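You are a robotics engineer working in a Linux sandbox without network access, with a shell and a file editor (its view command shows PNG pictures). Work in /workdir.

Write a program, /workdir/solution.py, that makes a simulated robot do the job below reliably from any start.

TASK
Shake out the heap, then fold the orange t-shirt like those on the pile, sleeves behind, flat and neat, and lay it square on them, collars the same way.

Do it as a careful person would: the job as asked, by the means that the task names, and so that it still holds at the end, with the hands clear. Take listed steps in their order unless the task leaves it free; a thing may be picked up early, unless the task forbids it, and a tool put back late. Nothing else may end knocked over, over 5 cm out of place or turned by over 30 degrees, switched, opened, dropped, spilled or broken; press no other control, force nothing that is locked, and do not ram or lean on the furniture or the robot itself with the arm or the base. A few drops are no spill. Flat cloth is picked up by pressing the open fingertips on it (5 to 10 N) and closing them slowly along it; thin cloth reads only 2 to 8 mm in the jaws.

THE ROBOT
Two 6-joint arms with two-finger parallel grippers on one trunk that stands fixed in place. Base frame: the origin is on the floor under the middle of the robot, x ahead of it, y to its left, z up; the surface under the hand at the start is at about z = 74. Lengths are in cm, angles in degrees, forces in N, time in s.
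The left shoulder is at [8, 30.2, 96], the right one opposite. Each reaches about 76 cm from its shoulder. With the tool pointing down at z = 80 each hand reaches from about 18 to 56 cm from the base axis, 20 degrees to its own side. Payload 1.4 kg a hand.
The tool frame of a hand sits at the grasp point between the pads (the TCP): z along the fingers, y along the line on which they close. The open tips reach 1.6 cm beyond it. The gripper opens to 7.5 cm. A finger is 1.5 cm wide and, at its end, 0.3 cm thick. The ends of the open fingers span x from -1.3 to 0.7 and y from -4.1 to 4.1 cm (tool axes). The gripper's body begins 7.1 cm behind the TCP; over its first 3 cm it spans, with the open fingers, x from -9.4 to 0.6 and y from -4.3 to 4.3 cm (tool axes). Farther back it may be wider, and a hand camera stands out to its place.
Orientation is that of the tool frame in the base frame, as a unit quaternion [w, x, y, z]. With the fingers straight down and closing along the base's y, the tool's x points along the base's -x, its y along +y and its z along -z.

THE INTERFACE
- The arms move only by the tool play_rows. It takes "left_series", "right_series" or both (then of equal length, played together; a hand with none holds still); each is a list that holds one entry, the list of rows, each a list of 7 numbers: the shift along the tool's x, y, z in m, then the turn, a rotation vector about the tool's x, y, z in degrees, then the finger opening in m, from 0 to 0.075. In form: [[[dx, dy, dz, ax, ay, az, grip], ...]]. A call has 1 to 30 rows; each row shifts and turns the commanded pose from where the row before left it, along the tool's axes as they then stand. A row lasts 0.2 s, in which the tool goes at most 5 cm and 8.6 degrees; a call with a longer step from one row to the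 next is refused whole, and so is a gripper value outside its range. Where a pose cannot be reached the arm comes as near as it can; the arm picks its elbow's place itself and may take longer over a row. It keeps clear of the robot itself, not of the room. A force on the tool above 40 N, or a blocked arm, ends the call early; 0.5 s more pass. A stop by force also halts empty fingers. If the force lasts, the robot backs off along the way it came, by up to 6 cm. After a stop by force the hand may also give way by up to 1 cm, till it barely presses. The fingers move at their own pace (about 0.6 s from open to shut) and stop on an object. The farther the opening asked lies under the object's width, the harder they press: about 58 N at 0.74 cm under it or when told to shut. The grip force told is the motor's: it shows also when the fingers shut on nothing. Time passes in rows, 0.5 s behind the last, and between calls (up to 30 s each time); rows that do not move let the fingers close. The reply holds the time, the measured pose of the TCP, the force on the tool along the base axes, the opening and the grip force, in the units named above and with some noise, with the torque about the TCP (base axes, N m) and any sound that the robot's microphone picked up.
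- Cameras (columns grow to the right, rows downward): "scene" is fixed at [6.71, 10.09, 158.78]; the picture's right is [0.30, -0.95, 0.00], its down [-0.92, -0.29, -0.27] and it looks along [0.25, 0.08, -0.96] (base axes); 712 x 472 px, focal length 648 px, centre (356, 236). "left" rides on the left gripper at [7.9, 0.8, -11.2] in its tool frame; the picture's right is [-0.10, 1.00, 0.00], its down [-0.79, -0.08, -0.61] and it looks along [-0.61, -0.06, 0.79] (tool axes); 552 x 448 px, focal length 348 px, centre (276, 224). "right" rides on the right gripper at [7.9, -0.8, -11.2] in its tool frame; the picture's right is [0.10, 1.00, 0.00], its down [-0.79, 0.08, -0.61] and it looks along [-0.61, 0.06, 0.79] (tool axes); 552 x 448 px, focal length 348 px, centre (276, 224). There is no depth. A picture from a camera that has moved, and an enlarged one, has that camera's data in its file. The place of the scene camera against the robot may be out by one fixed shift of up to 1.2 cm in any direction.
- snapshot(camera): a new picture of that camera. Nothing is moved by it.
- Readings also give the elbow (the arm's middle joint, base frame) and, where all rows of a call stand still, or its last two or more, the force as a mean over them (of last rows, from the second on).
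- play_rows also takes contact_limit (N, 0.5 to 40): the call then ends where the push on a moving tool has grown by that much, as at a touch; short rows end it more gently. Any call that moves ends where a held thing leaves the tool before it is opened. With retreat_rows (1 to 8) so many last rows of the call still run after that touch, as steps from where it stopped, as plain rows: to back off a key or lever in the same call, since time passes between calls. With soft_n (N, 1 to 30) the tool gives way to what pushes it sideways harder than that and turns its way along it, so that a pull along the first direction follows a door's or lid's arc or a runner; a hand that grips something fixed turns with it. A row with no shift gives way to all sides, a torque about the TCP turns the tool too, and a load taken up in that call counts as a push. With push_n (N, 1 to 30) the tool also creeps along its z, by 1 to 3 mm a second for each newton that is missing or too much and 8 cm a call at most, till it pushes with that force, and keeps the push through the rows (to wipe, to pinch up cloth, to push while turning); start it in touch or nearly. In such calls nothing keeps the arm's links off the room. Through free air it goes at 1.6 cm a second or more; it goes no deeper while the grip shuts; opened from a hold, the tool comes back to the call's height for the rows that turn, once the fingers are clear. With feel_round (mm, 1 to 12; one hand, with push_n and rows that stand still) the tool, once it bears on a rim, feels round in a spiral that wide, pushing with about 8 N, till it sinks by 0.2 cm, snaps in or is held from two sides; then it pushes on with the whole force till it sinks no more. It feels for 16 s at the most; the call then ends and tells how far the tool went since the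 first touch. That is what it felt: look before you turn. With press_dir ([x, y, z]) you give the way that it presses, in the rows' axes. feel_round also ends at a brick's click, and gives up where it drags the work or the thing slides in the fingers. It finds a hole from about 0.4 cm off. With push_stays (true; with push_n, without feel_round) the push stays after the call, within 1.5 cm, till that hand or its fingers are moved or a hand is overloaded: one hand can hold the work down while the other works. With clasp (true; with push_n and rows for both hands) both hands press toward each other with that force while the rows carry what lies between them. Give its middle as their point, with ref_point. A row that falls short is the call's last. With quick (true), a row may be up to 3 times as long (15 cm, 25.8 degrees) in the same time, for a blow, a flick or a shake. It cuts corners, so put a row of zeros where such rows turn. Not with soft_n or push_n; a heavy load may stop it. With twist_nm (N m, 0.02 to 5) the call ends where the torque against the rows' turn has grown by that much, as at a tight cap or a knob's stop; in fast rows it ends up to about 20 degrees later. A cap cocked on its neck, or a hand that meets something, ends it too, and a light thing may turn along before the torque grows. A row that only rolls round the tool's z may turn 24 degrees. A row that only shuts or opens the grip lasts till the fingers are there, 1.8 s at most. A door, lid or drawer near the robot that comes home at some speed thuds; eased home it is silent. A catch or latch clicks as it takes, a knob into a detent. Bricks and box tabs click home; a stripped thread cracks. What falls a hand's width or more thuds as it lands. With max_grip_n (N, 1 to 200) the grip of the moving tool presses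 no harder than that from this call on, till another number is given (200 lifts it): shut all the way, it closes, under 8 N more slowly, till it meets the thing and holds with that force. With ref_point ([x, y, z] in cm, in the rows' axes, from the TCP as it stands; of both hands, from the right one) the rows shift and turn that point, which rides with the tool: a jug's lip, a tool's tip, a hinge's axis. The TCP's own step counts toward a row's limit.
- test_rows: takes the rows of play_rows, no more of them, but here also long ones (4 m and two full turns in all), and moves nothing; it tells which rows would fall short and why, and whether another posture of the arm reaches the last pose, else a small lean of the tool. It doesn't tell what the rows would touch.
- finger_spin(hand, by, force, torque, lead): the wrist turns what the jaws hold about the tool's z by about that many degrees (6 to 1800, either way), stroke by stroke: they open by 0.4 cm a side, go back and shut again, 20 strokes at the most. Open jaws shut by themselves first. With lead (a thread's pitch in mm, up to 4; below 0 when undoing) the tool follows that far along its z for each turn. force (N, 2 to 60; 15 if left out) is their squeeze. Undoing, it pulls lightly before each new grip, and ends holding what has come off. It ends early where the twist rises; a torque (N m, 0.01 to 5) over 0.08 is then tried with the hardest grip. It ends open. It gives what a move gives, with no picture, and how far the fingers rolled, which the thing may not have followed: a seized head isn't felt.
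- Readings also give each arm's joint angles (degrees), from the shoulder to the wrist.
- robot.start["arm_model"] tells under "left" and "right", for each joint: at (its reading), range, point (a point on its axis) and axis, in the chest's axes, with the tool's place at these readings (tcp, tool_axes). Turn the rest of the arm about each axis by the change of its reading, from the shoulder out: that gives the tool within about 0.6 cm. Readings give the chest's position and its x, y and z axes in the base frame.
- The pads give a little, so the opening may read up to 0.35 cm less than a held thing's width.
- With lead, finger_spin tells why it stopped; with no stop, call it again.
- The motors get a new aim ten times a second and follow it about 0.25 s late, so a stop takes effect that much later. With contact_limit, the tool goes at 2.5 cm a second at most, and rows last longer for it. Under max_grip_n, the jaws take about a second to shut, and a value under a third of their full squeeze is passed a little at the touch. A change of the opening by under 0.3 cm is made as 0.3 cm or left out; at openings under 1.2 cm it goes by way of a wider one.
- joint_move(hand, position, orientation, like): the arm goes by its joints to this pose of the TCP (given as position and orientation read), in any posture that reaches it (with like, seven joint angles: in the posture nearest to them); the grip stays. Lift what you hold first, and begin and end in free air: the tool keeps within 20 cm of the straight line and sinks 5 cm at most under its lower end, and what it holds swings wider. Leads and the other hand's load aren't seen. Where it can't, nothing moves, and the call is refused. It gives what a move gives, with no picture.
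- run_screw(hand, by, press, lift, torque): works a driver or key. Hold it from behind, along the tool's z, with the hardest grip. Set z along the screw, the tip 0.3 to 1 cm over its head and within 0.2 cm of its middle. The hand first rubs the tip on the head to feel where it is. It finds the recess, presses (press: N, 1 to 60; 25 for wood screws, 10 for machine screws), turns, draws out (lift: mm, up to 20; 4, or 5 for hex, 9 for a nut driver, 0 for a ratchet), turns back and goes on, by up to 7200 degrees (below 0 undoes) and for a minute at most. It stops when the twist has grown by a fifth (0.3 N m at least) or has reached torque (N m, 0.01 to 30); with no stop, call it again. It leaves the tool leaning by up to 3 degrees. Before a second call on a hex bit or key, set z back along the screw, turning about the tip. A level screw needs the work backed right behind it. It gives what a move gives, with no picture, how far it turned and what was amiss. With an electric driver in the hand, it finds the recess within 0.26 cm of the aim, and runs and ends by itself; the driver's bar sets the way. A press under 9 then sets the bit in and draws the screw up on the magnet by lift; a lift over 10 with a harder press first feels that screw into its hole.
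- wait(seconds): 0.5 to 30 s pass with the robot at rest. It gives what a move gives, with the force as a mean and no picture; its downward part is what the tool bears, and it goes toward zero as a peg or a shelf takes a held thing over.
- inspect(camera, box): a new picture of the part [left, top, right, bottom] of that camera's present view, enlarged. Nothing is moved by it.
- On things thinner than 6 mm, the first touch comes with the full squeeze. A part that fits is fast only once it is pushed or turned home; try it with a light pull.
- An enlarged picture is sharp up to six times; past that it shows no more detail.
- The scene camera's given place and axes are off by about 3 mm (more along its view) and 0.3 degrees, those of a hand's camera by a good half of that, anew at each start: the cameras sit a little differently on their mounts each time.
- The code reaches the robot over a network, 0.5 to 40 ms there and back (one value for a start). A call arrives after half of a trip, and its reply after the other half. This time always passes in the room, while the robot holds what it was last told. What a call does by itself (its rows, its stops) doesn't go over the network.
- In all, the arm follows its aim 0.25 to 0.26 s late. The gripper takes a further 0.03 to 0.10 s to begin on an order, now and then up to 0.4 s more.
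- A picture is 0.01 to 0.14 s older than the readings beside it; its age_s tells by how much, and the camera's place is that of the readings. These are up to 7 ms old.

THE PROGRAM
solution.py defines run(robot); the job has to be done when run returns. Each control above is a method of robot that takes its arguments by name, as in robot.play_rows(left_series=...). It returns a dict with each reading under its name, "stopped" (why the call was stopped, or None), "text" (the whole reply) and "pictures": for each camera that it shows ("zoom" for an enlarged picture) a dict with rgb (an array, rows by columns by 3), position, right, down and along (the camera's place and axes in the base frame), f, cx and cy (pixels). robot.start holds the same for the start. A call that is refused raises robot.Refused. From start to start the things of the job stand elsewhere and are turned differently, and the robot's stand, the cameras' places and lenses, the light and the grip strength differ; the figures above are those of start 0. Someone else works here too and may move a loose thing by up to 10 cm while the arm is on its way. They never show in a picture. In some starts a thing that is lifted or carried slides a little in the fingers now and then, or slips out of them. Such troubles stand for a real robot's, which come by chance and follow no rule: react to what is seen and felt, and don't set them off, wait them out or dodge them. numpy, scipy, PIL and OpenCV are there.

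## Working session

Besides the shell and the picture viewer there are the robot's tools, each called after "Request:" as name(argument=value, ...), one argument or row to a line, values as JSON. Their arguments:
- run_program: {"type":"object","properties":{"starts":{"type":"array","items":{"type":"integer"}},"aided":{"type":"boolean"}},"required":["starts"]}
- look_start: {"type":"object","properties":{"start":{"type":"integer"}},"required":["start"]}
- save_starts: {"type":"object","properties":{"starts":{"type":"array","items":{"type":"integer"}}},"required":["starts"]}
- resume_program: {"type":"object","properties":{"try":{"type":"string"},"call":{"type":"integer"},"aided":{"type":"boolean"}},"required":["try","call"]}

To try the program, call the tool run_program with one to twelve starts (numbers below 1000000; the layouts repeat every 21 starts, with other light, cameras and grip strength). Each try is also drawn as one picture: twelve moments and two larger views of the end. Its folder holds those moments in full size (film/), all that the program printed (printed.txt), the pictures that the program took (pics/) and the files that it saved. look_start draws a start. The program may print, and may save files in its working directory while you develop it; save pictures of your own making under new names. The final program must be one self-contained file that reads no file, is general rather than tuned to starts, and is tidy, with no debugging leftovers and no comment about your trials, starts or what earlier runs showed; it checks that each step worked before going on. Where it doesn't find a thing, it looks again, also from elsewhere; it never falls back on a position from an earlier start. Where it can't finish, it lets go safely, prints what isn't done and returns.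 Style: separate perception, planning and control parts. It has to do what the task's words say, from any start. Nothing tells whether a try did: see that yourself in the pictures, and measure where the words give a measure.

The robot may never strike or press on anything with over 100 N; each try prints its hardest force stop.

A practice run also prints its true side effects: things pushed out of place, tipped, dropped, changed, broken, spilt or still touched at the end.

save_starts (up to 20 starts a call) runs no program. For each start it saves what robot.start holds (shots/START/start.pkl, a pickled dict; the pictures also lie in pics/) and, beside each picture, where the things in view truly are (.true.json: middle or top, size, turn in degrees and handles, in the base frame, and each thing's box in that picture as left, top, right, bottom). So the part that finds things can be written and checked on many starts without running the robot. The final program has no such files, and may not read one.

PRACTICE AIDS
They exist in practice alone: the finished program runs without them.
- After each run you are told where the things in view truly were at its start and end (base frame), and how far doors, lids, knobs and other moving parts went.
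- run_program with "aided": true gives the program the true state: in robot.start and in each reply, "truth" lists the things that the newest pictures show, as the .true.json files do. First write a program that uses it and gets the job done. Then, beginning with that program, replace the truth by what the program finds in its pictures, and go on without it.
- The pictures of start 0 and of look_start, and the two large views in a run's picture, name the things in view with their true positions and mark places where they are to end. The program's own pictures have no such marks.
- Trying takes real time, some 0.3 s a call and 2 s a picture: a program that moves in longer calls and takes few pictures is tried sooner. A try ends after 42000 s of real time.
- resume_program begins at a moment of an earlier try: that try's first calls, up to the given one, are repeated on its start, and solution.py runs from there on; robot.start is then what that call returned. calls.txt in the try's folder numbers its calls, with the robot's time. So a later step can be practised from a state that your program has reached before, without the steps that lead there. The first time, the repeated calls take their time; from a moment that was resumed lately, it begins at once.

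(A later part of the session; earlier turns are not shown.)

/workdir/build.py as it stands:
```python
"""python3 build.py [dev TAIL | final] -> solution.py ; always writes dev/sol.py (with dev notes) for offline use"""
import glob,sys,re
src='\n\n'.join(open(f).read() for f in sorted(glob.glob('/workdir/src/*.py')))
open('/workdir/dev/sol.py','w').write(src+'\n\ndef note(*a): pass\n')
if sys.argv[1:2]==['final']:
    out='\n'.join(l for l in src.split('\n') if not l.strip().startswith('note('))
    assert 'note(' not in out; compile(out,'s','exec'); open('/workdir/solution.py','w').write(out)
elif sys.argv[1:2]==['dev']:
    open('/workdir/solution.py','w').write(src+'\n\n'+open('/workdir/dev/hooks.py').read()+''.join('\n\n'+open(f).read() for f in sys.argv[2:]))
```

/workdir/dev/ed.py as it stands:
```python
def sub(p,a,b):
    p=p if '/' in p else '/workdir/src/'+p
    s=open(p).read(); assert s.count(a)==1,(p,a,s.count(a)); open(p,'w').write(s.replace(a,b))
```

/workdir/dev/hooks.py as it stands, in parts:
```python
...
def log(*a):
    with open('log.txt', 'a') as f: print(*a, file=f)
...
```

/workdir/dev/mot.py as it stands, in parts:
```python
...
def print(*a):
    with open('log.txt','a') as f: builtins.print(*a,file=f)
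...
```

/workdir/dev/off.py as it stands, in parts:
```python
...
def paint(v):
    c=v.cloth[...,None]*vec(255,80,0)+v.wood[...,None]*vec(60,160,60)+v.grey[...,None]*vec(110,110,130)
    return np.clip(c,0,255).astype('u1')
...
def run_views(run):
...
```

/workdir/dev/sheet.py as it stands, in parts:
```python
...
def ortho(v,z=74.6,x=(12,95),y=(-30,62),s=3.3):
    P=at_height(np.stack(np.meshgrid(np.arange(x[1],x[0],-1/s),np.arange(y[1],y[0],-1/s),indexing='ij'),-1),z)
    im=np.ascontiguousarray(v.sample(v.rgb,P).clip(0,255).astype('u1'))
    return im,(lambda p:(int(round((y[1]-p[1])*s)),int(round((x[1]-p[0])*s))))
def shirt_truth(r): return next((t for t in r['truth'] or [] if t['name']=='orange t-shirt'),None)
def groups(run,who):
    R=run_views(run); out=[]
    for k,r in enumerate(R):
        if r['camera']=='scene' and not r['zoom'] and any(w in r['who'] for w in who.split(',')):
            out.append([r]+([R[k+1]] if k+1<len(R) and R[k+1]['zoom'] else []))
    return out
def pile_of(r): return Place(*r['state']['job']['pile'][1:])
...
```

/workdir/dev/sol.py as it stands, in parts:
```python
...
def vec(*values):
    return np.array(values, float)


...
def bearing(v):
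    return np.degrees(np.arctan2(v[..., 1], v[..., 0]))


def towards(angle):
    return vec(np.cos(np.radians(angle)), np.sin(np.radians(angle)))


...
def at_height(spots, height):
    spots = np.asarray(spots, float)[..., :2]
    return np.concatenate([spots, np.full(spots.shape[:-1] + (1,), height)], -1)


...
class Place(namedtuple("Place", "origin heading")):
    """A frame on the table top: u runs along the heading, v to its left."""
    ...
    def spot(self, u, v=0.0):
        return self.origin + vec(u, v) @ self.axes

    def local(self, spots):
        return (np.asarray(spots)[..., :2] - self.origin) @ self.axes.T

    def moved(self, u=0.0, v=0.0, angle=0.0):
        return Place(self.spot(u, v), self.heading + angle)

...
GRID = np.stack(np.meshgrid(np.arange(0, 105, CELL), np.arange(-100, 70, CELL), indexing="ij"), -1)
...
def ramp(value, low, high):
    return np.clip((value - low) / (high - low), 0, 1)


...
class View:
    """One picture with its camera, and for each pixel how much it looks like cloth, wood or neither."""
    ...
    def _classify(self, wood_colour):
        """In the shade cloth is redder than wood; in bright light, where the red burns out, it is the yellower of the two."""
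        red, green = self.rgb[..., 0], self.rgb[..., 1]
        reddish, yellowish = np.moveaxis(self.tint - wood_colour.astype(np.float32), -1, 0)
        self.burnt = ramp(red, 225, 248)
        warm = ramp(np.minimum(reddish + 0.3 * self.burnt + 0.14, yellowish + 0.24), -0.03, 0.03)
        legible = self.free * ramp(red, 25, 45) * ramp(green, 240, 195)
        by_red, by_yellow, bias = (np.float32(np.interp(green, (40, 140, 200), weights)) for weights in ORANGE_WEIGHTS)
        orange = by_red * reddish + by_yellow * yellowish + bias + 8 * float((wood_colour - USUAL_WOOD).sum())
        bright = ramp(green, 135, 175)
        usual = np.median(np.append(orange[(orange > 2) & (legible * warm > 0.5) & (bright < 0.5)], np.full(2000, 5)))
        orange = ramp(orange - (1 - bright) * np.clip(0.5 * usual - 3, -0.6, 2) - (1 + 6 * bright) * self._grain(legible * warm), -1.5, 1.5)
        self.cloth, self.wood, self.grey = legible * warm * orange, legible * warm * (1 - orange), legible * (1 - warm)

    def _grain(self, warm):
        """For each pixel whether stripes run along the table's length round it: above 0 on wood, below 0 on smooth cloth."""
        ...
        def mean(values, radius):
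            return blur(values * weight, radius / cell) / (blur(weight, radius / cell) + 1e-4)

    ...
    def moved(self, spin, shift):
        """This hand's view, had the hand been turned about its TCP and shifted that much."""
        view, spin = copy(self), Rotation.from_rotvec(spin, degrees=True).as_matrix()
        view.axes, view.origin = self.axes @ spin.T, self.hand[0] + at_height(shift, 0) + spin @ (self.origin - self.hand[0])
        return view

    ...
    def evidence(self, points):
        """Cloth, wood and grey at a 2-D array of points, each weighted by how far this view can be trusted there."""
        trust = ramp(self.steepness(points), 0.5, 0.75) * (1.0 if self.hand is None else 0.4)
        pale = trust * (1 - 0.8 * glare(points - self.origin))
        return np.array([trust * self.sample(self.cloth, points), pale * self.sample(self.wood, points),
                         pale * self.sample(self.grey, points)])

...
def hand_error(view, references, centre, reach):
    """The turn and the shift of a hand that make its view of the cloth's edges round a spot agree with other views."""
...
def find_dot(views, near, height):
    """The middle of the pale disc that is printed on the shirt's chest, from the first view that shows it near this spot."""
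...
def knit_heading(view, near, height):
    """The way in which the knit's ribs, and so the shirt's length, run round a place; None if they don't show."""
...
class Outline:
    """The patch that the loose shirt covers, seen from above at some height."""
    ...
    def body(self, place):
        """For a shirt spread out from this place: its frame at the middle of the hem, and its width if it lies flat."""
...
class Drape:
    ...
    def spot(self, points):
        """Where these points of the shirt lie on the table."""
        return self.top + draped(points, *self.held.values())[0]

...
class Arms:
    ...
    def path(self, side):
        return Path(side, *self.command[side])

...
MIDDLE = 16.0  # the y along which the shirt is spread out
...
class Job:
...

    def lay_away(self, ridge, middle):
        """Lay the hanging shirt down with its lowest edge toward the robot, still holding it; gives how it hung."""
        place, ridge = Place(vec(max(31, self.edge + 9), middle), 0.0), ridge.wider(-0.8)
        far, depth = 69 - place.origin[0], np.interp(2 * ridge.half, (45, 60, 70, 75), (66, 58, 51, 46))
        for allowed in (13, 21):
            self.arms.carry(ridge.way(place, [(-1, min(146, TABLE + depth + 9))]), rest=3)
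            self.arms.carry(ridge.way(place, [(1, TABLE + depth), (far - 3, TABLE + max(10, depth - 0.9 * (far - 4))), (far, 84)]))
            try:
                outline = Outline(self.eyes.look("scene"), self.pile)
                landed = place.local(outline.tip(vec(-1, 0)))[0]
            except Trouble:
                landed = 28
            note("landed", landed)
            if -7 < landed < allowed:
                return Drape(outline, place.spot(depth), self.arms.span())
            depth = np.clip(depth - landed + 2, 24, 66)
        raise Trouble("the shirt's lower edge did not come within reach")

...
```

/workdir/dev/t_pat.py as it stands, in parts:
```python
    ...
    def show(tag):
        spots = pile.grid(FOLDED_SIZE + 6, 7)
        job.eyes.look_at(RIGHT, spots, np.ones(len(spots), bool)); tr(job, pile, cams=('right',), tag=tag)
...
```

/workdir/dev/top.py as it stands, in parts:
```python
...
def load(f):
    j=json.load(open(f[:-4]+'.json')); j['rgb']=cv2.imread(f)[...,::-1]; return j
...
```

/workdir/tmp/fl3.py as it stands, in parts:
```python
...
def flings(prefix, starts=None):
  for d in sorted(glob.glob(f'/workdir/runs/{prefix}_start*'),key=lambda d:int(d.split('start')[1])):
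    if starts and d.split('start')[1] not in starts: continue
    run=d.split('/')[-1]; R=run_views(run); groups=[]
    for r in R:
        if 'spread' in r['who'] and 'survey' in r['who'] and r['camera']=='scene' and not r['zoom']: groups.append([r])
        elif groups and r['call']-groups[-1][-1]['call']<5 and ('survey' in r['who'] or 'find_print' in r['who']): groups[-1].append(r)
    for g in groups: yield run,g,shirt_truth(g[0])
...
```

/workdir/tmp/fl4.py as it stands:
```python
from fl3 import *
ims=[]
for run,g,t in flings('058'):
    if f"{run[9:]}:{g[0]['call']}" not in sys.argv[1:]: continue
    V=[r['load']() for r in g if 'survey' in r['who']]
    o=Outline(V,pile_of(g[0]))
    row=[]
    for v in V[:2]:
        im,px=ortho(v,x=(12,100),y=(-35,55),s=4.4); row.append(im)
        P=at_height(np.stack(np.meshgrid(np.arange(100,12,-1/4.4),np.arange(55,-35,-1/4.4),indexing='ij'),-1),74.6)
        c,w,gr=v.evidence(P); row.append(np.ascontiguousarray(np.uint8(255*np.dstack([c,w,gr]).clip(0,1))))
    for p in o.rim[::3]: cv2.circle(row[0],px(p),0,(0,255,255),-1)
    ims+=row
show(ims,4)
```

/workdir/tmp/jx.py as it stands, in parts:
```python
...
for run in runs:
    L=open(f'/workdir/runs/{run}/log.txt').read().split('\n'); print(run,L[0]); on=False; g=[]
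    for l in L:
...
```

```bash
cd /workdir; cp dev/sol.py tmp/sol_old.py; cat dev/ed.py; cat > tmp/ed63.py <<'E'
import sys; sys.path.insert(0,'/workdir/dev')
from ed import sub
sub('c_perception.py','''        bright = ramp(green, 135, 175)
        usual = np.median(np.append(orange[(orange > 2) & (legible * warm > 0.5) & (bright < 0.5)], np.full(2000, 5)))
        orange = ramp(orange - (1 - bright) * np.clip(0.5 * usual - 3, -0.6, 2) - (1 + 6 * bright) * self._grain(legible * warm), -1.5, 1.5)
''','''        bright, grain = ramp(green, 135, 175), self._grain(legible * warm)

        def usual(chosen, prior, count):
            return np.median(np.append(orange[chosen & (legible * warm > 0.5)], np.full(count, prior)))

        levels = [np.clip(usual((orange > 2) & (bright < 0.5), 5, 2000) / 2 - 3, -0.6, 2)]
        for band in (np.abs(green - middle) < 15 for middle in (170, 200)):
            smooth, striped = band & (grain < -0.25) & (orange > 1), band & (grain > 0.1) & (orange < 4)
            levels.append(np.clip((usual(smooth, 4, 300) + usual(striped, -4, 300)) / 2, 0, 5))
        orange = ramp(orange - np.float32(np.interp(green, (135, 170, 195), levels)) - (1 + 6 * bright) * grain, -1.5, 1.5)
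''')
E
python3 tmp/ed63.py; python3 build.py; cd tmp; rm -f m.png; python3 fl4.py 114:75 119:356 120:199
```

```text
def sub(p,a,b):
    p=p if '/' in p else '/workdir/src/'+p
    s=open(p).read(); assert s.count(a)==1,(p,a,s.count(a)); open(p,'w').write(s.replace(a,b))
```

View /workdir/tmp/m.png

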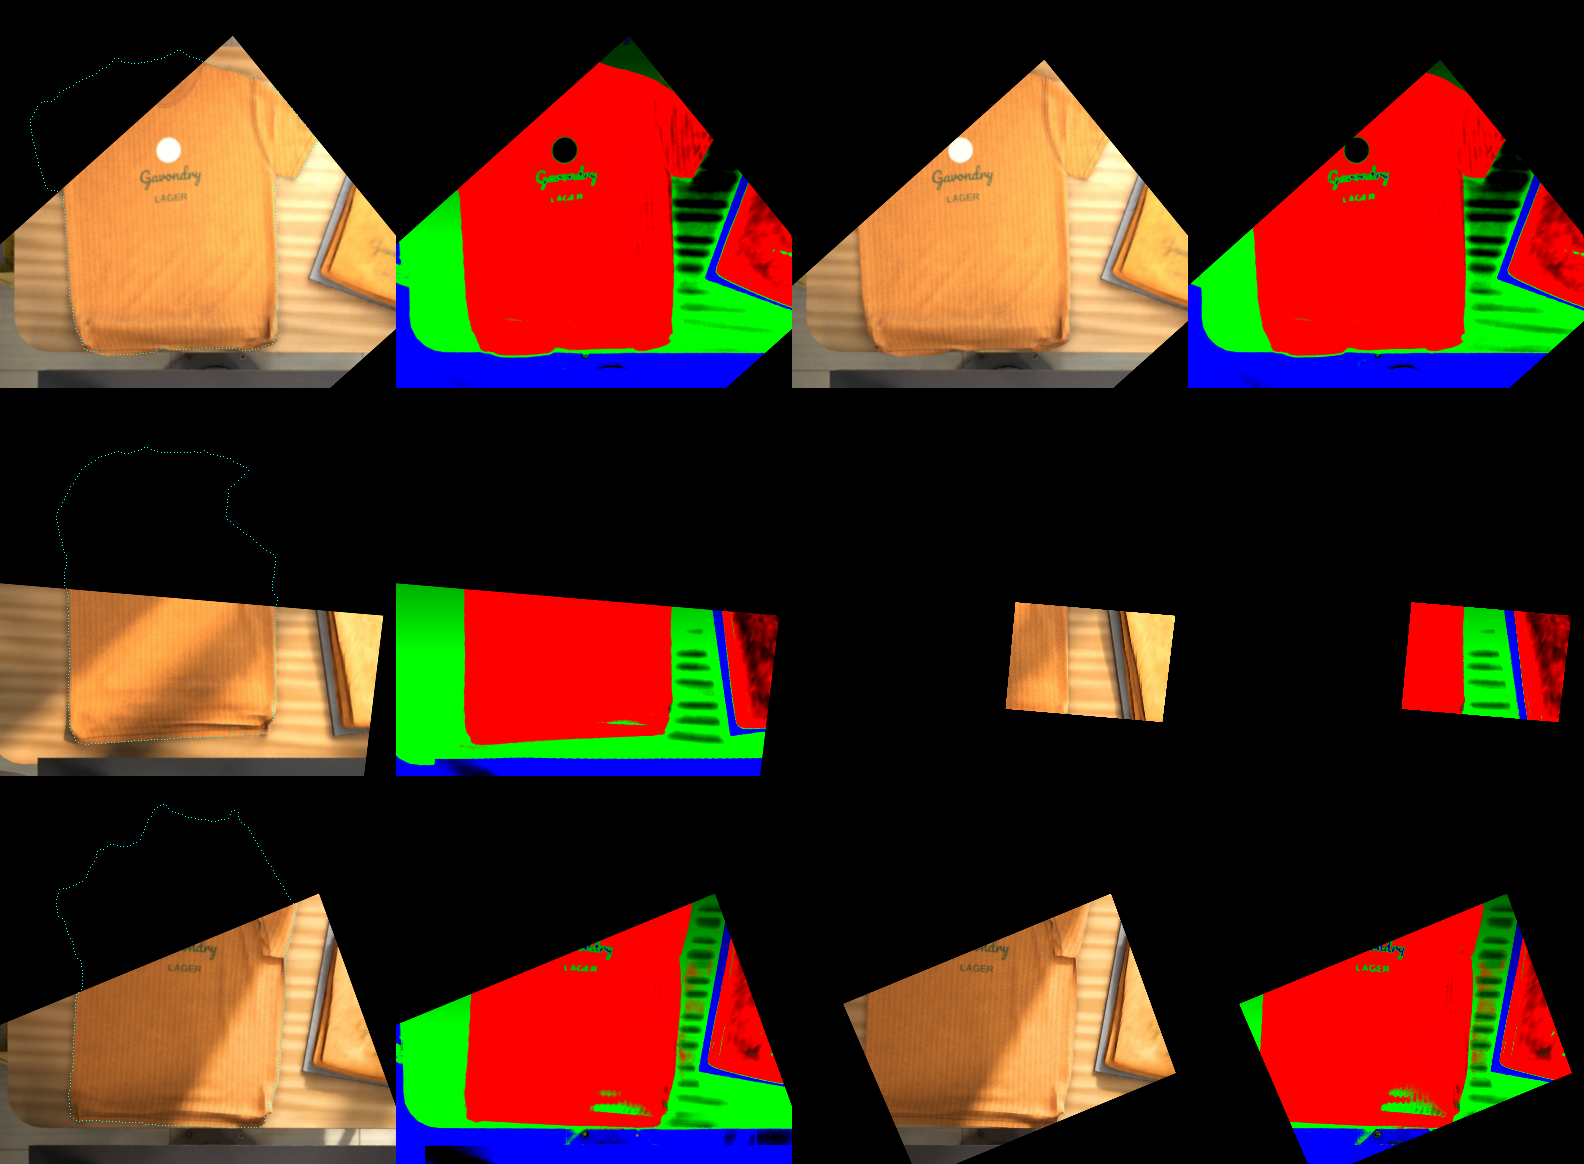

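```bash
cd /workdir; cat > tmp/br2.py <<'E'
from fl3 import *
import sol_old
res=[]
for d in sorted(glob.glob('/workdir/runs/058_start*')):
    run=d.split('/')[-1]; best={}
    for r in run_views(run)[::2]:
        p=load(r['file']); a=sol_old.View(p,r['hand'],r['wood']); b=View(p,r['hand'],r['wood'])
        P=at_height(GRID[80:320:2,160:620:2],74.5); ea,eb=a.evidence(P),b.evidence(P)
        n=(((ea[0]>ea[1])!=(eb[0]>eb[1]))&(ea[0]+ea[1]>.1)).sum()/4
        if n>best.get(r['camera']=='scene',(0,))[0]: best[r['camera']=='scene']=(n,run,r)
    res+=best.values()
res.sort(key=lambda x:-x[0]); ims=[]
for n,run,r in res[:10]:
    print(n,run,r['call'],r['camera'],r['who']); p=load(r['file']); a=sol_old.View(p,r['hand'],r['wood']); b=View(p,r['hand'],r['wood'])
    ims+=[cv2.resize(np.uint8(x),(300,220)) for x in (p['rgb'],paint(a),paint(b))]
show(ims,6)
E
cd tmp; rm -f m.png; time python3 br2.py
```

```text
149.25 058_start119 356 scene look<survey<spread
120.5 058_start123 225 right look<look_at<check_packet
117.75 058_start120 200 scene look<survey<spread
116.75 058_start114 119 scene look<survey<take_hem
92.5 058_start122 244 right look<look_at<survey
65.5 058_start125 226 right look<look_at<check_packet
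43.5 058_start121 162 right look<look_at<fit_pile
31.25 058_start122 323 scene look<fit_pile<locate_pile
30.0 058_start119 143 left pinch<take_tips<take_tail
24.25 058_start121 115 scene look<fit_pile<locate_pile
real	0m34.336s
user	0m33.089s
sys	0m1.406s
```

View /workdir/tmp/m.png

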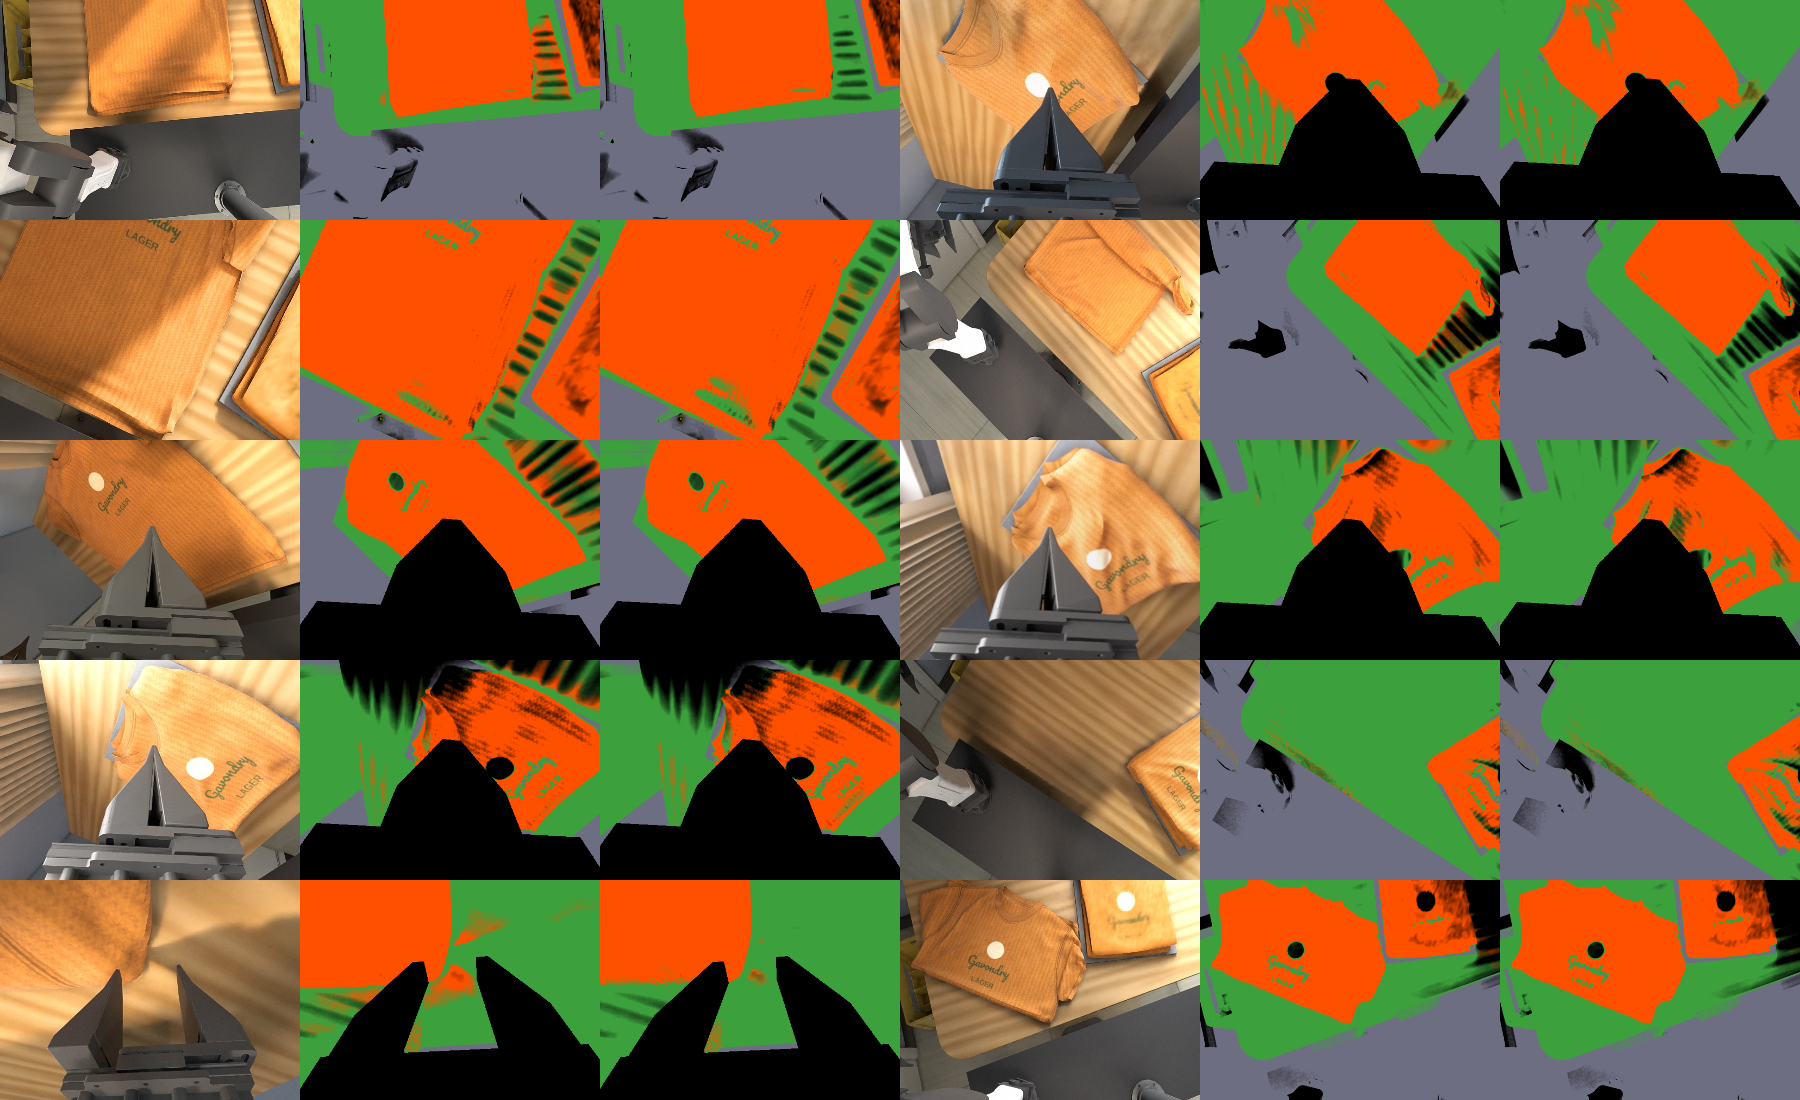

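```bash
cd /workdir; cat > tmp/fl5.py <<'E'
from fl3 import *
for run,g,t in flings(sys.argv[1]):
    up=t['own_corners'][0][1]>t['own_corners'][1][1]
    edge=g[0]['state']['job']['edge']; place=Place(vec(max(24,edge+1)-1.5,MIDDLE),0.0)
    V=[]; err=None
    for r in g:
        if 'survey' not in r['who']: continue
        v=r['load']()
        if r['camera']!='scene':
            if not r['zoom']: err=hand_error(v,V,place.moved(26).origin,34)
            v=v.moved(*err)
        V.append(v)
    o=Outline(V,pile_of(g[0])); body,w=o.body(place)
    dots=[find_dot([v],body.spot(44),74.4) for v in V]
    hem=np.mean([c[:2] for c in t['own_corners'][:2]],0); neck=vec(*t['neck'][:2]); th=bearing(neck-hem); td=neck-18.8*towards(th)
    print(f"{run[9:]}:{g[0]['call']}",'UP' if up else 'dn',f"hem {body.origin-hem} head {body.heading:.1f} true {th:.1f} knit {knit_heading(V[0],body.moved(22),74.4)} w {w and round(w,1)}",'true dot',body.local(td) if up else '',[('s' if v.hand is None else 'h',body.local(d).round(1).tolist()) for v,d in zip(V,dots) if d is not None])
E
cd tmp; python3 fl5.py 058; cd ..; python3 dev/brief.py 058 119 120 | cut -c1-220 | grep -v "LOCAL prepat" | head -70
```

```text
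113:75 dn hem [0.8 0.4] head -0.6 true 0.8 knit -0.08866940322461359 w 47.2 true dot  []
113:152 UP hem [0.5 1.3] head 2.0 true 3.7 knit 2.461691066035128 w 47.2 true dot [44.8  0.1] [('h', [46.7, -0.2])]
114:75 UP hem [-2.1 -0.1] head 2.4 true 3.3 knit 2.439486349553094 w 47.2 true dot [45.5  0.7] [('s', [45.3, -0.2]), ('s', [45.3, -0.2])]
114:134 UP hem [ 0.  -0.9] head 2.3 true 1.7 knit 1.8413003392759468 w 47.5 true dot [47.   0.3] [('s', [46.7, -0.1]), ('s', [46.7, -0.1]), ('h', [47.3, 0.2])]
114:195 UP hem [-1.1 -0.5] head 1.4 true 1.4 knit 0.8994517638222519 w 47.4 true dot [47.5  0.4] [('s', [47.3, -0.3]), ('s', [47.3, -0.3]), ('h', [48.9, 0.2])]
114:253 UP hem [-1.6 -2.2] head 1.9 true 2.3 knit 1.4044462211371527 w 46.2 true dot [47.9  2.4] [('s', [47.2, -0.3]), ('s', [47.2, -0.4])]
114:348 dn hem [-0.8 -0.6] head 2.3 true 3.1 knit 2.2754157275582982 w 46.9 true dot  []
114:413 UP hem [-0.6  2.6] head -1.7 true 2.2 knit -2.723594582459093 w 46.9 true dot [47.1  0.6] [('s', [46.8, -0.0]), ('s', [46.8, -0.1])]
115:179 UP hem [-0.4 -0.9] head 0.8 true -1.4 knit -1.227587862191569 w 45.4 true dot [48.7 -1. ] [('s', [46.2, -0.8])]
116:71 dn hem [-1.5  0.2] head 1.6 true 2.6 knit 2.099813406451931 w 46.9 true dot  []
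116:142 UP hem [-0.5 -0.2] head 2.9 true 2.3 knit 1.4412825899792994 w 47.0 true dot [49.  -0.4] [('h', [46.8, 0.1]), ('h', [47.2, -0.4])]
118:79 UP hem [-0.4  0. ] head 4.7 true 3.7 knit 3.215291334885613 w 46.9 true dot [46.3 -0.9] [('s', [46.4, -0.8]), ('h', [46.3, -0.5])]
119:110 dn hem [-0.6  1.6] head 0.8 true 3.0 knit -0.17244815843877925 w 46.4 true dot  []
119:275 dn hem [-1.7  1.2] head 0.2 true 3.0 knit 0.7426408312817807 w 45.2 true dot  []
119:356 UP hem [-1.1 -0.3] head -0.1 true -0.4 knit 0.39671610344558583 w 46.4 true dot [45.7  0.1] [('h', [47.1, -1.4]), ('h', [46.5, -1.6])]
120:96 dn hem [-0.5  1.8] head -1.6 true -0.7 knit -0.09081169277892087 w 46.2 true dot  []
120:199 UP hem [-1.8 -0. ] head -4.7 true -5.6 knit -3.2004593742383918 w 46.9 true dot [46.7 -0.6] [('h', [48.3, -0.2])]
121:77 UP hem [-0.7  0.5] head -2.5 true -2.3 knit -4.519320644500489 w 45.7 true dot [48.  -0.3] [('h', [50.3, 1.0]), ('h', [47.1, 0.6])]
122:98 dn hem [-0.7 -0.1] head 1.8 true 4.0 knit 2.2550003797862144 w 46.7 true dot  []
122:178 UP hem [-2.1  0.7] head 1.9 true 3.5 knit 2.8687977941820835 w 46.9 true dot [43.8  0.4] [('h', [43.6, -0.5])]
122:239 UP hem [-0.4 -0.2] head 1.6 true 1.4 knit 0.6497030283128669 w 47.4 true dot [44.9  0. ] [('h', [48.2, -0.5])]
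123:67 dn hem [-1.5 -1. ] head -0.4 true -4.5 knit -3.39338278448206 w 44.4 true dot  []
123:140 UP hem [-1.   1.1] head -0.1 true 0.8 knit -0.6285695437900849 w 46.7 true dot [46.7 -0.4] [('h', [46.7, 0.8]), ('h', [47.3, -0.3])]
124:69 UP hem [0.  0.3] head 1.1 true 1.1 knit 0.06501339501765346 w 47.2 true dot [47.8 -0.3] [('s', [47.2, -0.3])]
125:84 dn hem [-1.  -0.2] head 3.8 true 5.4 knit 2.7664314106200214 w 45.0 true dot  []
125:152 UP hem [ 0.6 -0.6] head 2.8 true 3.1 knit 1.7893127769558208 w 47.2 true dot [47.   0.9] [('s', [47.2, -0.5]), ('h', [51.2, 0.0])]
== 119 R shake L shake R S58 l-6 shake L L S66 l14 l2 L S66 l-8 l14 HEM0.24 L R S47 FLING@170 
    @185 spread (22.0,14.8,4.9) 46.63 None; L L 
    @202 TROUBLE spread the fingers caught no cloth; R shake L L 
    @234 TROUBLE hem the fingers caught no cloth; shake L S72 l11 l10 
    @276 TROUBLE hem a corner of the shirt is not where it was put; shake L S65 l-6 l-7 
    @316 TROUBLE hem a corner of the shirt is not where it was put; shake L S73 l11 R S73 l-7 
    @375 TROUBLE hem a corner of the shirt is not where it was put; shake L S70 l-2 HEM0.34 L R S43 FLING@426 
    @441 spread (21.3,15.4,5.6) 45.62 None; L shake R S66 l6 R S80 l1 L S70 l2 HEM0.33 L R S45 FLING@549 
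    @561 spread (21.6,9.4,13.7) 47.48 [48.6 -5.6]; L shake R S69 l14 l6 L S52 l-6 shake R S54 l-6 
    @672 TROUBLE job the hem was not found; 
    @682 LOCAL end own [[17.5, 78.9], [1.2, 57.1], [11.7, 41.6], [3.0, 63.3], [2.1, 43.9]] box [[-1.5, 45.4], [17.2, 39.9], [22.6, 75.5], [16.8, 79.0]] 0.19 87.6;
== 120 R shake L shake R S63 l28 l8 
    @87 TROUBLE hem a corner of the shirt is not where it was put; shake L S63 l8 HEM0.57 L R S40 FLING@147 
    @162 spread (21.6,17.5,-2.3) 46.95 None; L shake R S68 l9 R S80 l12 shake L S81 l2 L S70 l2 HEM0.46 L R S44 FLING@309 
    @322 spread (21.1,18.4,-11.1) 49.7 [48.3 3.1]; L R 
    @347 half (35.5,36.6,-36.5) 33.88 -25.53 20.67 -30.96 13.29 2.74; 
    @347 TROUBLE job the fold across is not neat; 
    @351 LOCAL end own [[16.9, 68.9], [-9.2, 29.5], [-12.5, 34.4], [5.5, 81.6], [7.0, 54.8]] box [[-9.2, 29.5], [16.9, 68.9], [-12.3, 88.9], [-34.1, 45.2]] 0.51 76.6;
```

```bash
cd /workdir; for s in 113 115 116 118 121 122 123 124 125; do echo $s $(grep -E "spread \(|half " runs/058_start$s/log.txt | tail -3 | head -2); done; grep -n -B22 "TROUBLE spread the fingers" runs/058_start119/log.txt | cut -c1-260
```

```text
113 spread (22.3,16.7,2.0) 47.2 [46.7 -0.3] half (35.6,36.6,-40.0) 35.56 -24.14 19.79 -39.97 15.24 0.82
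115 spread (22.8,15.3,0.8) 45.42 [46.2 -0.8] half (34.6,37.4,-38.7) 37.32 -22.7 25.09 -40.67 18.45 -1.56
116 spread (22.0,15.0,3.0) 47.22 [46.8 0.6] half (34.9,37.2,-37.2) 37.63 -22.68 25.22 -40.72 17.64 -1.35
118 spread (22.8,15.7,4.6) 46.86 [46.4 -0.8] half (36.0,36.3,-35.1) 36.41 -23.51 24.97 -37.59 16.38 -0.67
121 spread (21.6,16.0,-2.5) 45.73 [49.3 -0.1] half (35.9,36.4,-38.7) 34.29 -24.29 23.47 -40.74 14.3 0.42
122 spread (21.6,15.1,1.3) 46.93 [48.2 -0.3] half (35.4,36.8,-36.3) 36.14 -23.23 24.02 -39.25 15.85 -0.67
123 spread (20.5,16.9,-0.1) 46.65 [46.7 0.8] half (34.8,37.2,-37.8) 37.68 -23.98 24.26 -38.81 17.05 0.17
124 spread (22.8,16.2,1.1) 47.17 [47.2 -0.3] half (35.9,36.3,-37.6) 36.31 -24.0 24.01 -38.07 16.19 0.46
125 spread (21.4,15.6,2.8) 47.24 [47.2 -0.5] half (36.2,36.1,-38.6) 36.04 -23.52 24.82 -42.58 15.86 -1.53
146-#115 see right T [[22.4, -6.4, 74.4], [22.8, 37.2, 74.2], [79.5, 40.7, 74.2], [78.3, -14.3, 74.1]] neck [86.2, 18.7, 71.4] open 0.9 top 78.4 P78 [42.6, -34.0] 9.0 P76 [41.9, -33.6] 7.0
147-   aligned right [-0.3  0.1  3.3] [-0.1 -0.2]
148-   body (22.3,15.0,4.9) 46.63 46.36 [-1.6 -1.3 -1.1 -1.1 -0.8 -0.6 -0.3 -0.   0.2  0.5  0.8  0.8  1. ] [-33.1 -32.7 -25.  -25.3 -22.7 -22.6 -22.8 -23.1 -23.6 -23.6] [24.1 24.6 24.6 24.3 23.8 23.6 23.6 23.3 23.1 23. ]
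149-   dot -0.0 [49.9  2.6 74.4]
150-   dot 0.0 [49.9  2.6 74.4]
151-   dot 0.1 [61.4  8.6 74.4]
152-   dot 0.05 [57.9 11.1 74.4]
153-#116 [travel<look_down<find_print] 3s t=185.1 | l [63.2 19.5 82.4] e[-0.7  0.5  0. ] 5d F[0 1 1] g7.49
154-#117 see left
155-   dot 0.15 [59.4 10.1 74.4]
156-   spread (22.0,14.8,4.9) 46.63 None
157-#118 [travel<park<pinch] 3s t=188.3 | r [ 18.3 -53.7  99.9] e[ 0.1 -0.8 -0.1] 2d F[ 4 -4  2] g4.48
158-#119 [travel<hover<pinch] 2s t=190.8 | l [ 27.6 -15.4  78.5] e[-0. -0.  1.] 1d F[0 1 2] g4.51
159-#120 see left T [[22.4, -6.4, 74.4], [22.8, 37.2, 74.2], [79.5, 40.7, 74.2], [78.3, -14.3, 74.1]] neck [86.2, 18.7, 71.4] open 0.9 top 78.4 P76 [41.9, -33.6] 7.0 P78 [42.6, -34.0] 9.0 P74 [42.4, -33.8] 8.0
160-   hover l [ 27.6 -15.6] c-15 yaw -100 lean 8 shift [-0.9 -0.9]
161-#121 [press_and_close<pinch<take_tips] 3s t=194.4 | l [ 28.3 -13.6  75.8] e[ 1.  -1.4  3.5] 4d F[ 0 -2 10] g0.0
162-#122 [let_go<pinch<take_tips] 1s t=195.8 | l [ 27.6 -11.2  77.2] e[ 0.2  1.  -2.4] 2d F[ 0  0 -3] g3.01
163-#123 [travel<hover<pinch] 1s t=197.1 | l [ 29.7 -15.1  77.9] e[0.3 0.7 0.6] 2d F[-4  8  0] g4.51
164-#124 see left T [[22.4, -6.4, 74.4], [22.8, 37.2, 74.2], [79.5, 40.7, 74.2], [78.3, -14.3, 74.1]] neck [86.2, 18.7, 71.4] open 0.9 top 78.4 P76 [41.9, -33.6] 7.0 P74 [42.4, -33.8] 8.0 P78 [42.6, -34.0] 9.0
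165-   hover l [ 29.4 -16. ] c-15 yaw -108 lean 8 shift [0.1 0.5]
166-#125 [press_and_close<pinch<take_tips] 4s t=200.9 | l [ 29.1 -14.7  75.8] e[ 1.3 -1.6  4.1] 4d F[ 1 -3 14] g0.0
167-#126 [let_go<pinch<take_tips] 2s t=202.3 | l [ 28.3 -12.3  76.6] e[ 0.5  0.9 -2.4] 2d F[ 1  0 -3] g3.01
168:   TROUBLE spread the fingers caught no cloth
```

```bash
cd /workdir; for s in 119 120; do grep -B14 "a corner of the shirt" runs/058_start$s/log.txt | grep -E "see|drape|sleeve |landed|TROUBLE" | cut -c1-230; done
```

```text
   landed 10.75
   drape [67.  8.] [  0.  -23.2] [2 2] False
   sleeve left [55.5 61.9] -10.0
#167 see scene T [[62.2, -23.2, 74.2], [40.6, 3.2, 74.2], [65.4, 46.5, 80.8], [46.8, -11.6, 74.2]] neck [55.7, 24.5, 74.2] open 0.4 top 84.0 P78 [42.6, -34.0] 9.0 P74 [42.4, -33.8] 8.0 P76 [41.9, -33.6] 7.0
#168 see scene(zoom) T [[62.2, -23.3, 74.2], [40.6, 3.2, 74.2], [65.5, 46.5, 80.9], [46.8, -11.6, 74.2]] neck [55.7, 24.5, 74.2] open 0.41 top 84.1 P78 [42.6, -34.0] 9.0 P74 [42.4, -33.8] 8.0 P76 [41.9, -33.6] 7.0
   landed 9.5
   drape [67.  8.] [  0.  -23.2] [1 2] False
   sleeve left [54.5 49.9] 0.0
#171 see scene T [[62.3, -23.3, 74.2], [40.6, 3.2, 74.2], [70.0, 43.6, 75.2], [46.8, -11.6, 74.2]] neck [56.0, 24.2, 74.2] open 0.42 top 84.6 P78 [42.6, -34.0] 9.0 P74 [42.4, -33.8] 8.0 P76 [41.9, -33.6] 7.0
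#172 see scene(zoom)
   TROUBLE hem a corner of the shirt is not where it was put
   landed -6.5
   drape [54.  33.5] [ 20.  -23.2] [2 0] False
   sleeve right [53.8 -0.4] -5.0
#193 see scene T [[63.4, -13.3, 74.1], [48.1, 12.3, 74.2], [68.7, 48.8, 80.8], [54.3, 0.0, 74.3]] neck [66.2, 34.9, 74.2] open 0.29 top 85.1 P78 [42.6, -34.0] 9.0 P74 [42.4, -33.8] 8.0 P76 [41.9, -33.6] 7.0
#194 see scene(zoom) T [[63.4, -13.3, 74.1], [48.1, 12.3, 74.2], [68.7, 48.8, 80.8], [54.3, 0.0, 74.3]] neck [66.2, 34.9, 74.2] open 0.29 top 85.2 P78 [42.6, -34.0] 9.0 P74 [42.4, -33.8] 8.0 P76 [41.9, -33.6] 7.0
   landed -6.75
   drape [65.5  0. ] [  0.  -15.5] [3 0] False
   sleeve left [54.1 47.2] 0.0
#197 see scene T [[63.5, -13.4, 74.2], [48.1, 12.3, 74.2], [70.1, 51.5, 74.8], [54.3, 0.0, 74.3]] neck [66.2, 34.8, 74.2] open 0.3 top 84.4 P78 [42.6, -34.0] 9.0 P74 [42.4, -33.8] 8.0 P76 [41.9, -33.6] 7.0
#198 see scene(zoom)
   TROUBLE hem a corner of the shirt is not where it was put
#235 see scene T [[36.6, -12.0, 74.2], [62.3, -1.2, 76.9], [68.0, 52.5, 80.8], [66.9, -17.0, 81.1]] neck [63.8, 19.0, 75.0] open 0.3 top 84.1 P78 [42.6, -34.0] 9.0 P74 [42.4, -33.8] 8.0 P76 [41.9, -33.6] 7.0
#236 see scene(zoom) T [[36.6, -12.0, 74.2], [62.6, -1.1, 76.9], [68.1, 52.5, 80.9], [67.0, -16.9, 81.2]] neck [63.9, 19.0, 75.0] open 0.31 top 84.3 P78 [42.6, -34.0] 9.0 P74 [42.4, -33.8] 8.0 P76 [41.9, -33.6] 7.0
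   landed -6.75
   drape [67.  8.] [  4.  -23.2] [ 3 -4] False
   sleeve left [54.7 49.8] 0.0
#239 see scene T [[36.6, -12.0, 74.2], [62.6, -1.6, 77.7], [68.6, 48.8, 75.4], [67.3, -16.9, 81.4]] neck [64.0, 18.2, 75.1] open 0.33 top 84.5 P78 [42.6, -34.0] 9.0 P74 [42.4, -33.8] 8.0 P76 [41.9, -33.6] 7.0
#240 see scene(zoom)
   TROUBLE hem a corner of the shirt is not where it was put
#47 see scene T [[51.6, 28.3, 74.2], [73.1, 54.7, 71.1], [67.4, 57.8, 77.1], [65.1, -6.3, 80.0]] neck [64.7, 25.9, 74.7] open 0.29 top 84.1 P78 [49.1, -33.3] -9.0 P76 [48.6, -32.6] -11.0 P74 [49.0, -33.0] -10.0
#48 see scene(zoom) T [[51.6, 28.3, 74.2], [72.9, 55.0, 71.1], [67.3, 58.0, 77.5], [65.3, -6.2, 80.2]] neck [64.8, 25.9, 74.6] open 0.29 top 84.6 P78 [49.1, -33.3] -9.0 P76 [48.6, -32.6] -11.0 P74 [49.0, -33.0] -10.0
   landed 28
#51 see scene T [[41.1, 30.9, 75.2], [67.8, 58.6, 69.9], [67.1, 58.9, 79.2], [65.6, -6.4, 80.7]] neck [54.4, 25.3, 74.6] open 0.37 top 85.0 P78 [49.1, -33.3] -9.0 P76 [48.6, -32.6] -11.0 P74 [49.0, -33.0] -10.0
#52 see scene(zoom) T [[41.1, 30.8, 75.2], [68.2, 58.8, 70.2], [67.4, 58.9, 79.4], [65.7, -6.3, 80.9]] neck [54.7, 25.4, 74.6] open 0.37 top 85.3 P78 [49.1, -33.3] -9.0 P76 [48.6, -32.6] -11.0 P74 [49.0, -33.0] -10.0
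   landed 8.25
   drape [20.  23.2] [ 54.  -33.5] [12  6] False
   sleeve left [39.5 54.4] 0.0
#55 see scene T [[41.1, 30.8, 75.2], [67.6, 53.8, 66.4], [67.5, 55.1, 69.2], [65.8, -6.4, 80.9]] neck [54.6, 24.6, 74.6] open 0.38 top 83.6 P78 [49.1, -33.3] -9.0 P76 [48.6, -32.6] -11.0 P74 [49.0, -33.0] -10.0
#56 see scene(zoom)
   TROUBLE hem a corner of the shirt is not where it was put
```

```bash
cd /workdir; cat > tmp/dr9.py <<'E'
from fl3 import *
import re
ims=[]
for run in sys.argv[1:]:
    L=open(f'/workdir/runs/{run}/log.txt').read()
    for g in groups(run,'lay_away,take_sleeve'):
        V=[r['load']() for r in g]; im,px=ortho(V[0],x=(12,80),y=(-30,66),s=3); t=shirt_truth(g[0])
        try:
            o=Outline(V,pile_of(g[0]))
            for p in o.rim[::3]: cv2.circle(im,px(p),0,(0,255,255),-1)
        except Trouble: pass
        if t:
            for k,c in enumerate(t['own_corners']+[t['neck']]): cv2.circle(im,px(c),3,[(0,0,255),(0,160,255),(0,160,0),(0,255,0),(255,255,255)][k],-1)
        m=re.search(rf"#{g[0]['call']} see.*\n(?:.*\n){{0,3}}?   drape (.*)",L)
        cv2.putText(im,run.split('start')[1]+' #%d '%g[0]['call']+('sleeve' if 'sleeve' in g[0]['who'] else ''),(4,12),0,.4,(255,255,255),1)
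        if m and 'lay_away' in g[0]['who']: cv2.putText(im,re.sub(r'\s+',' ',m[1]),(4,198),0,.4,(255,255,255),1)
        ims.append(im)
show(ims,6)
E
cd tmp; rm -f m.png; python3 dr9.py 058_start119 058_start120
```

```text
(no output)
```

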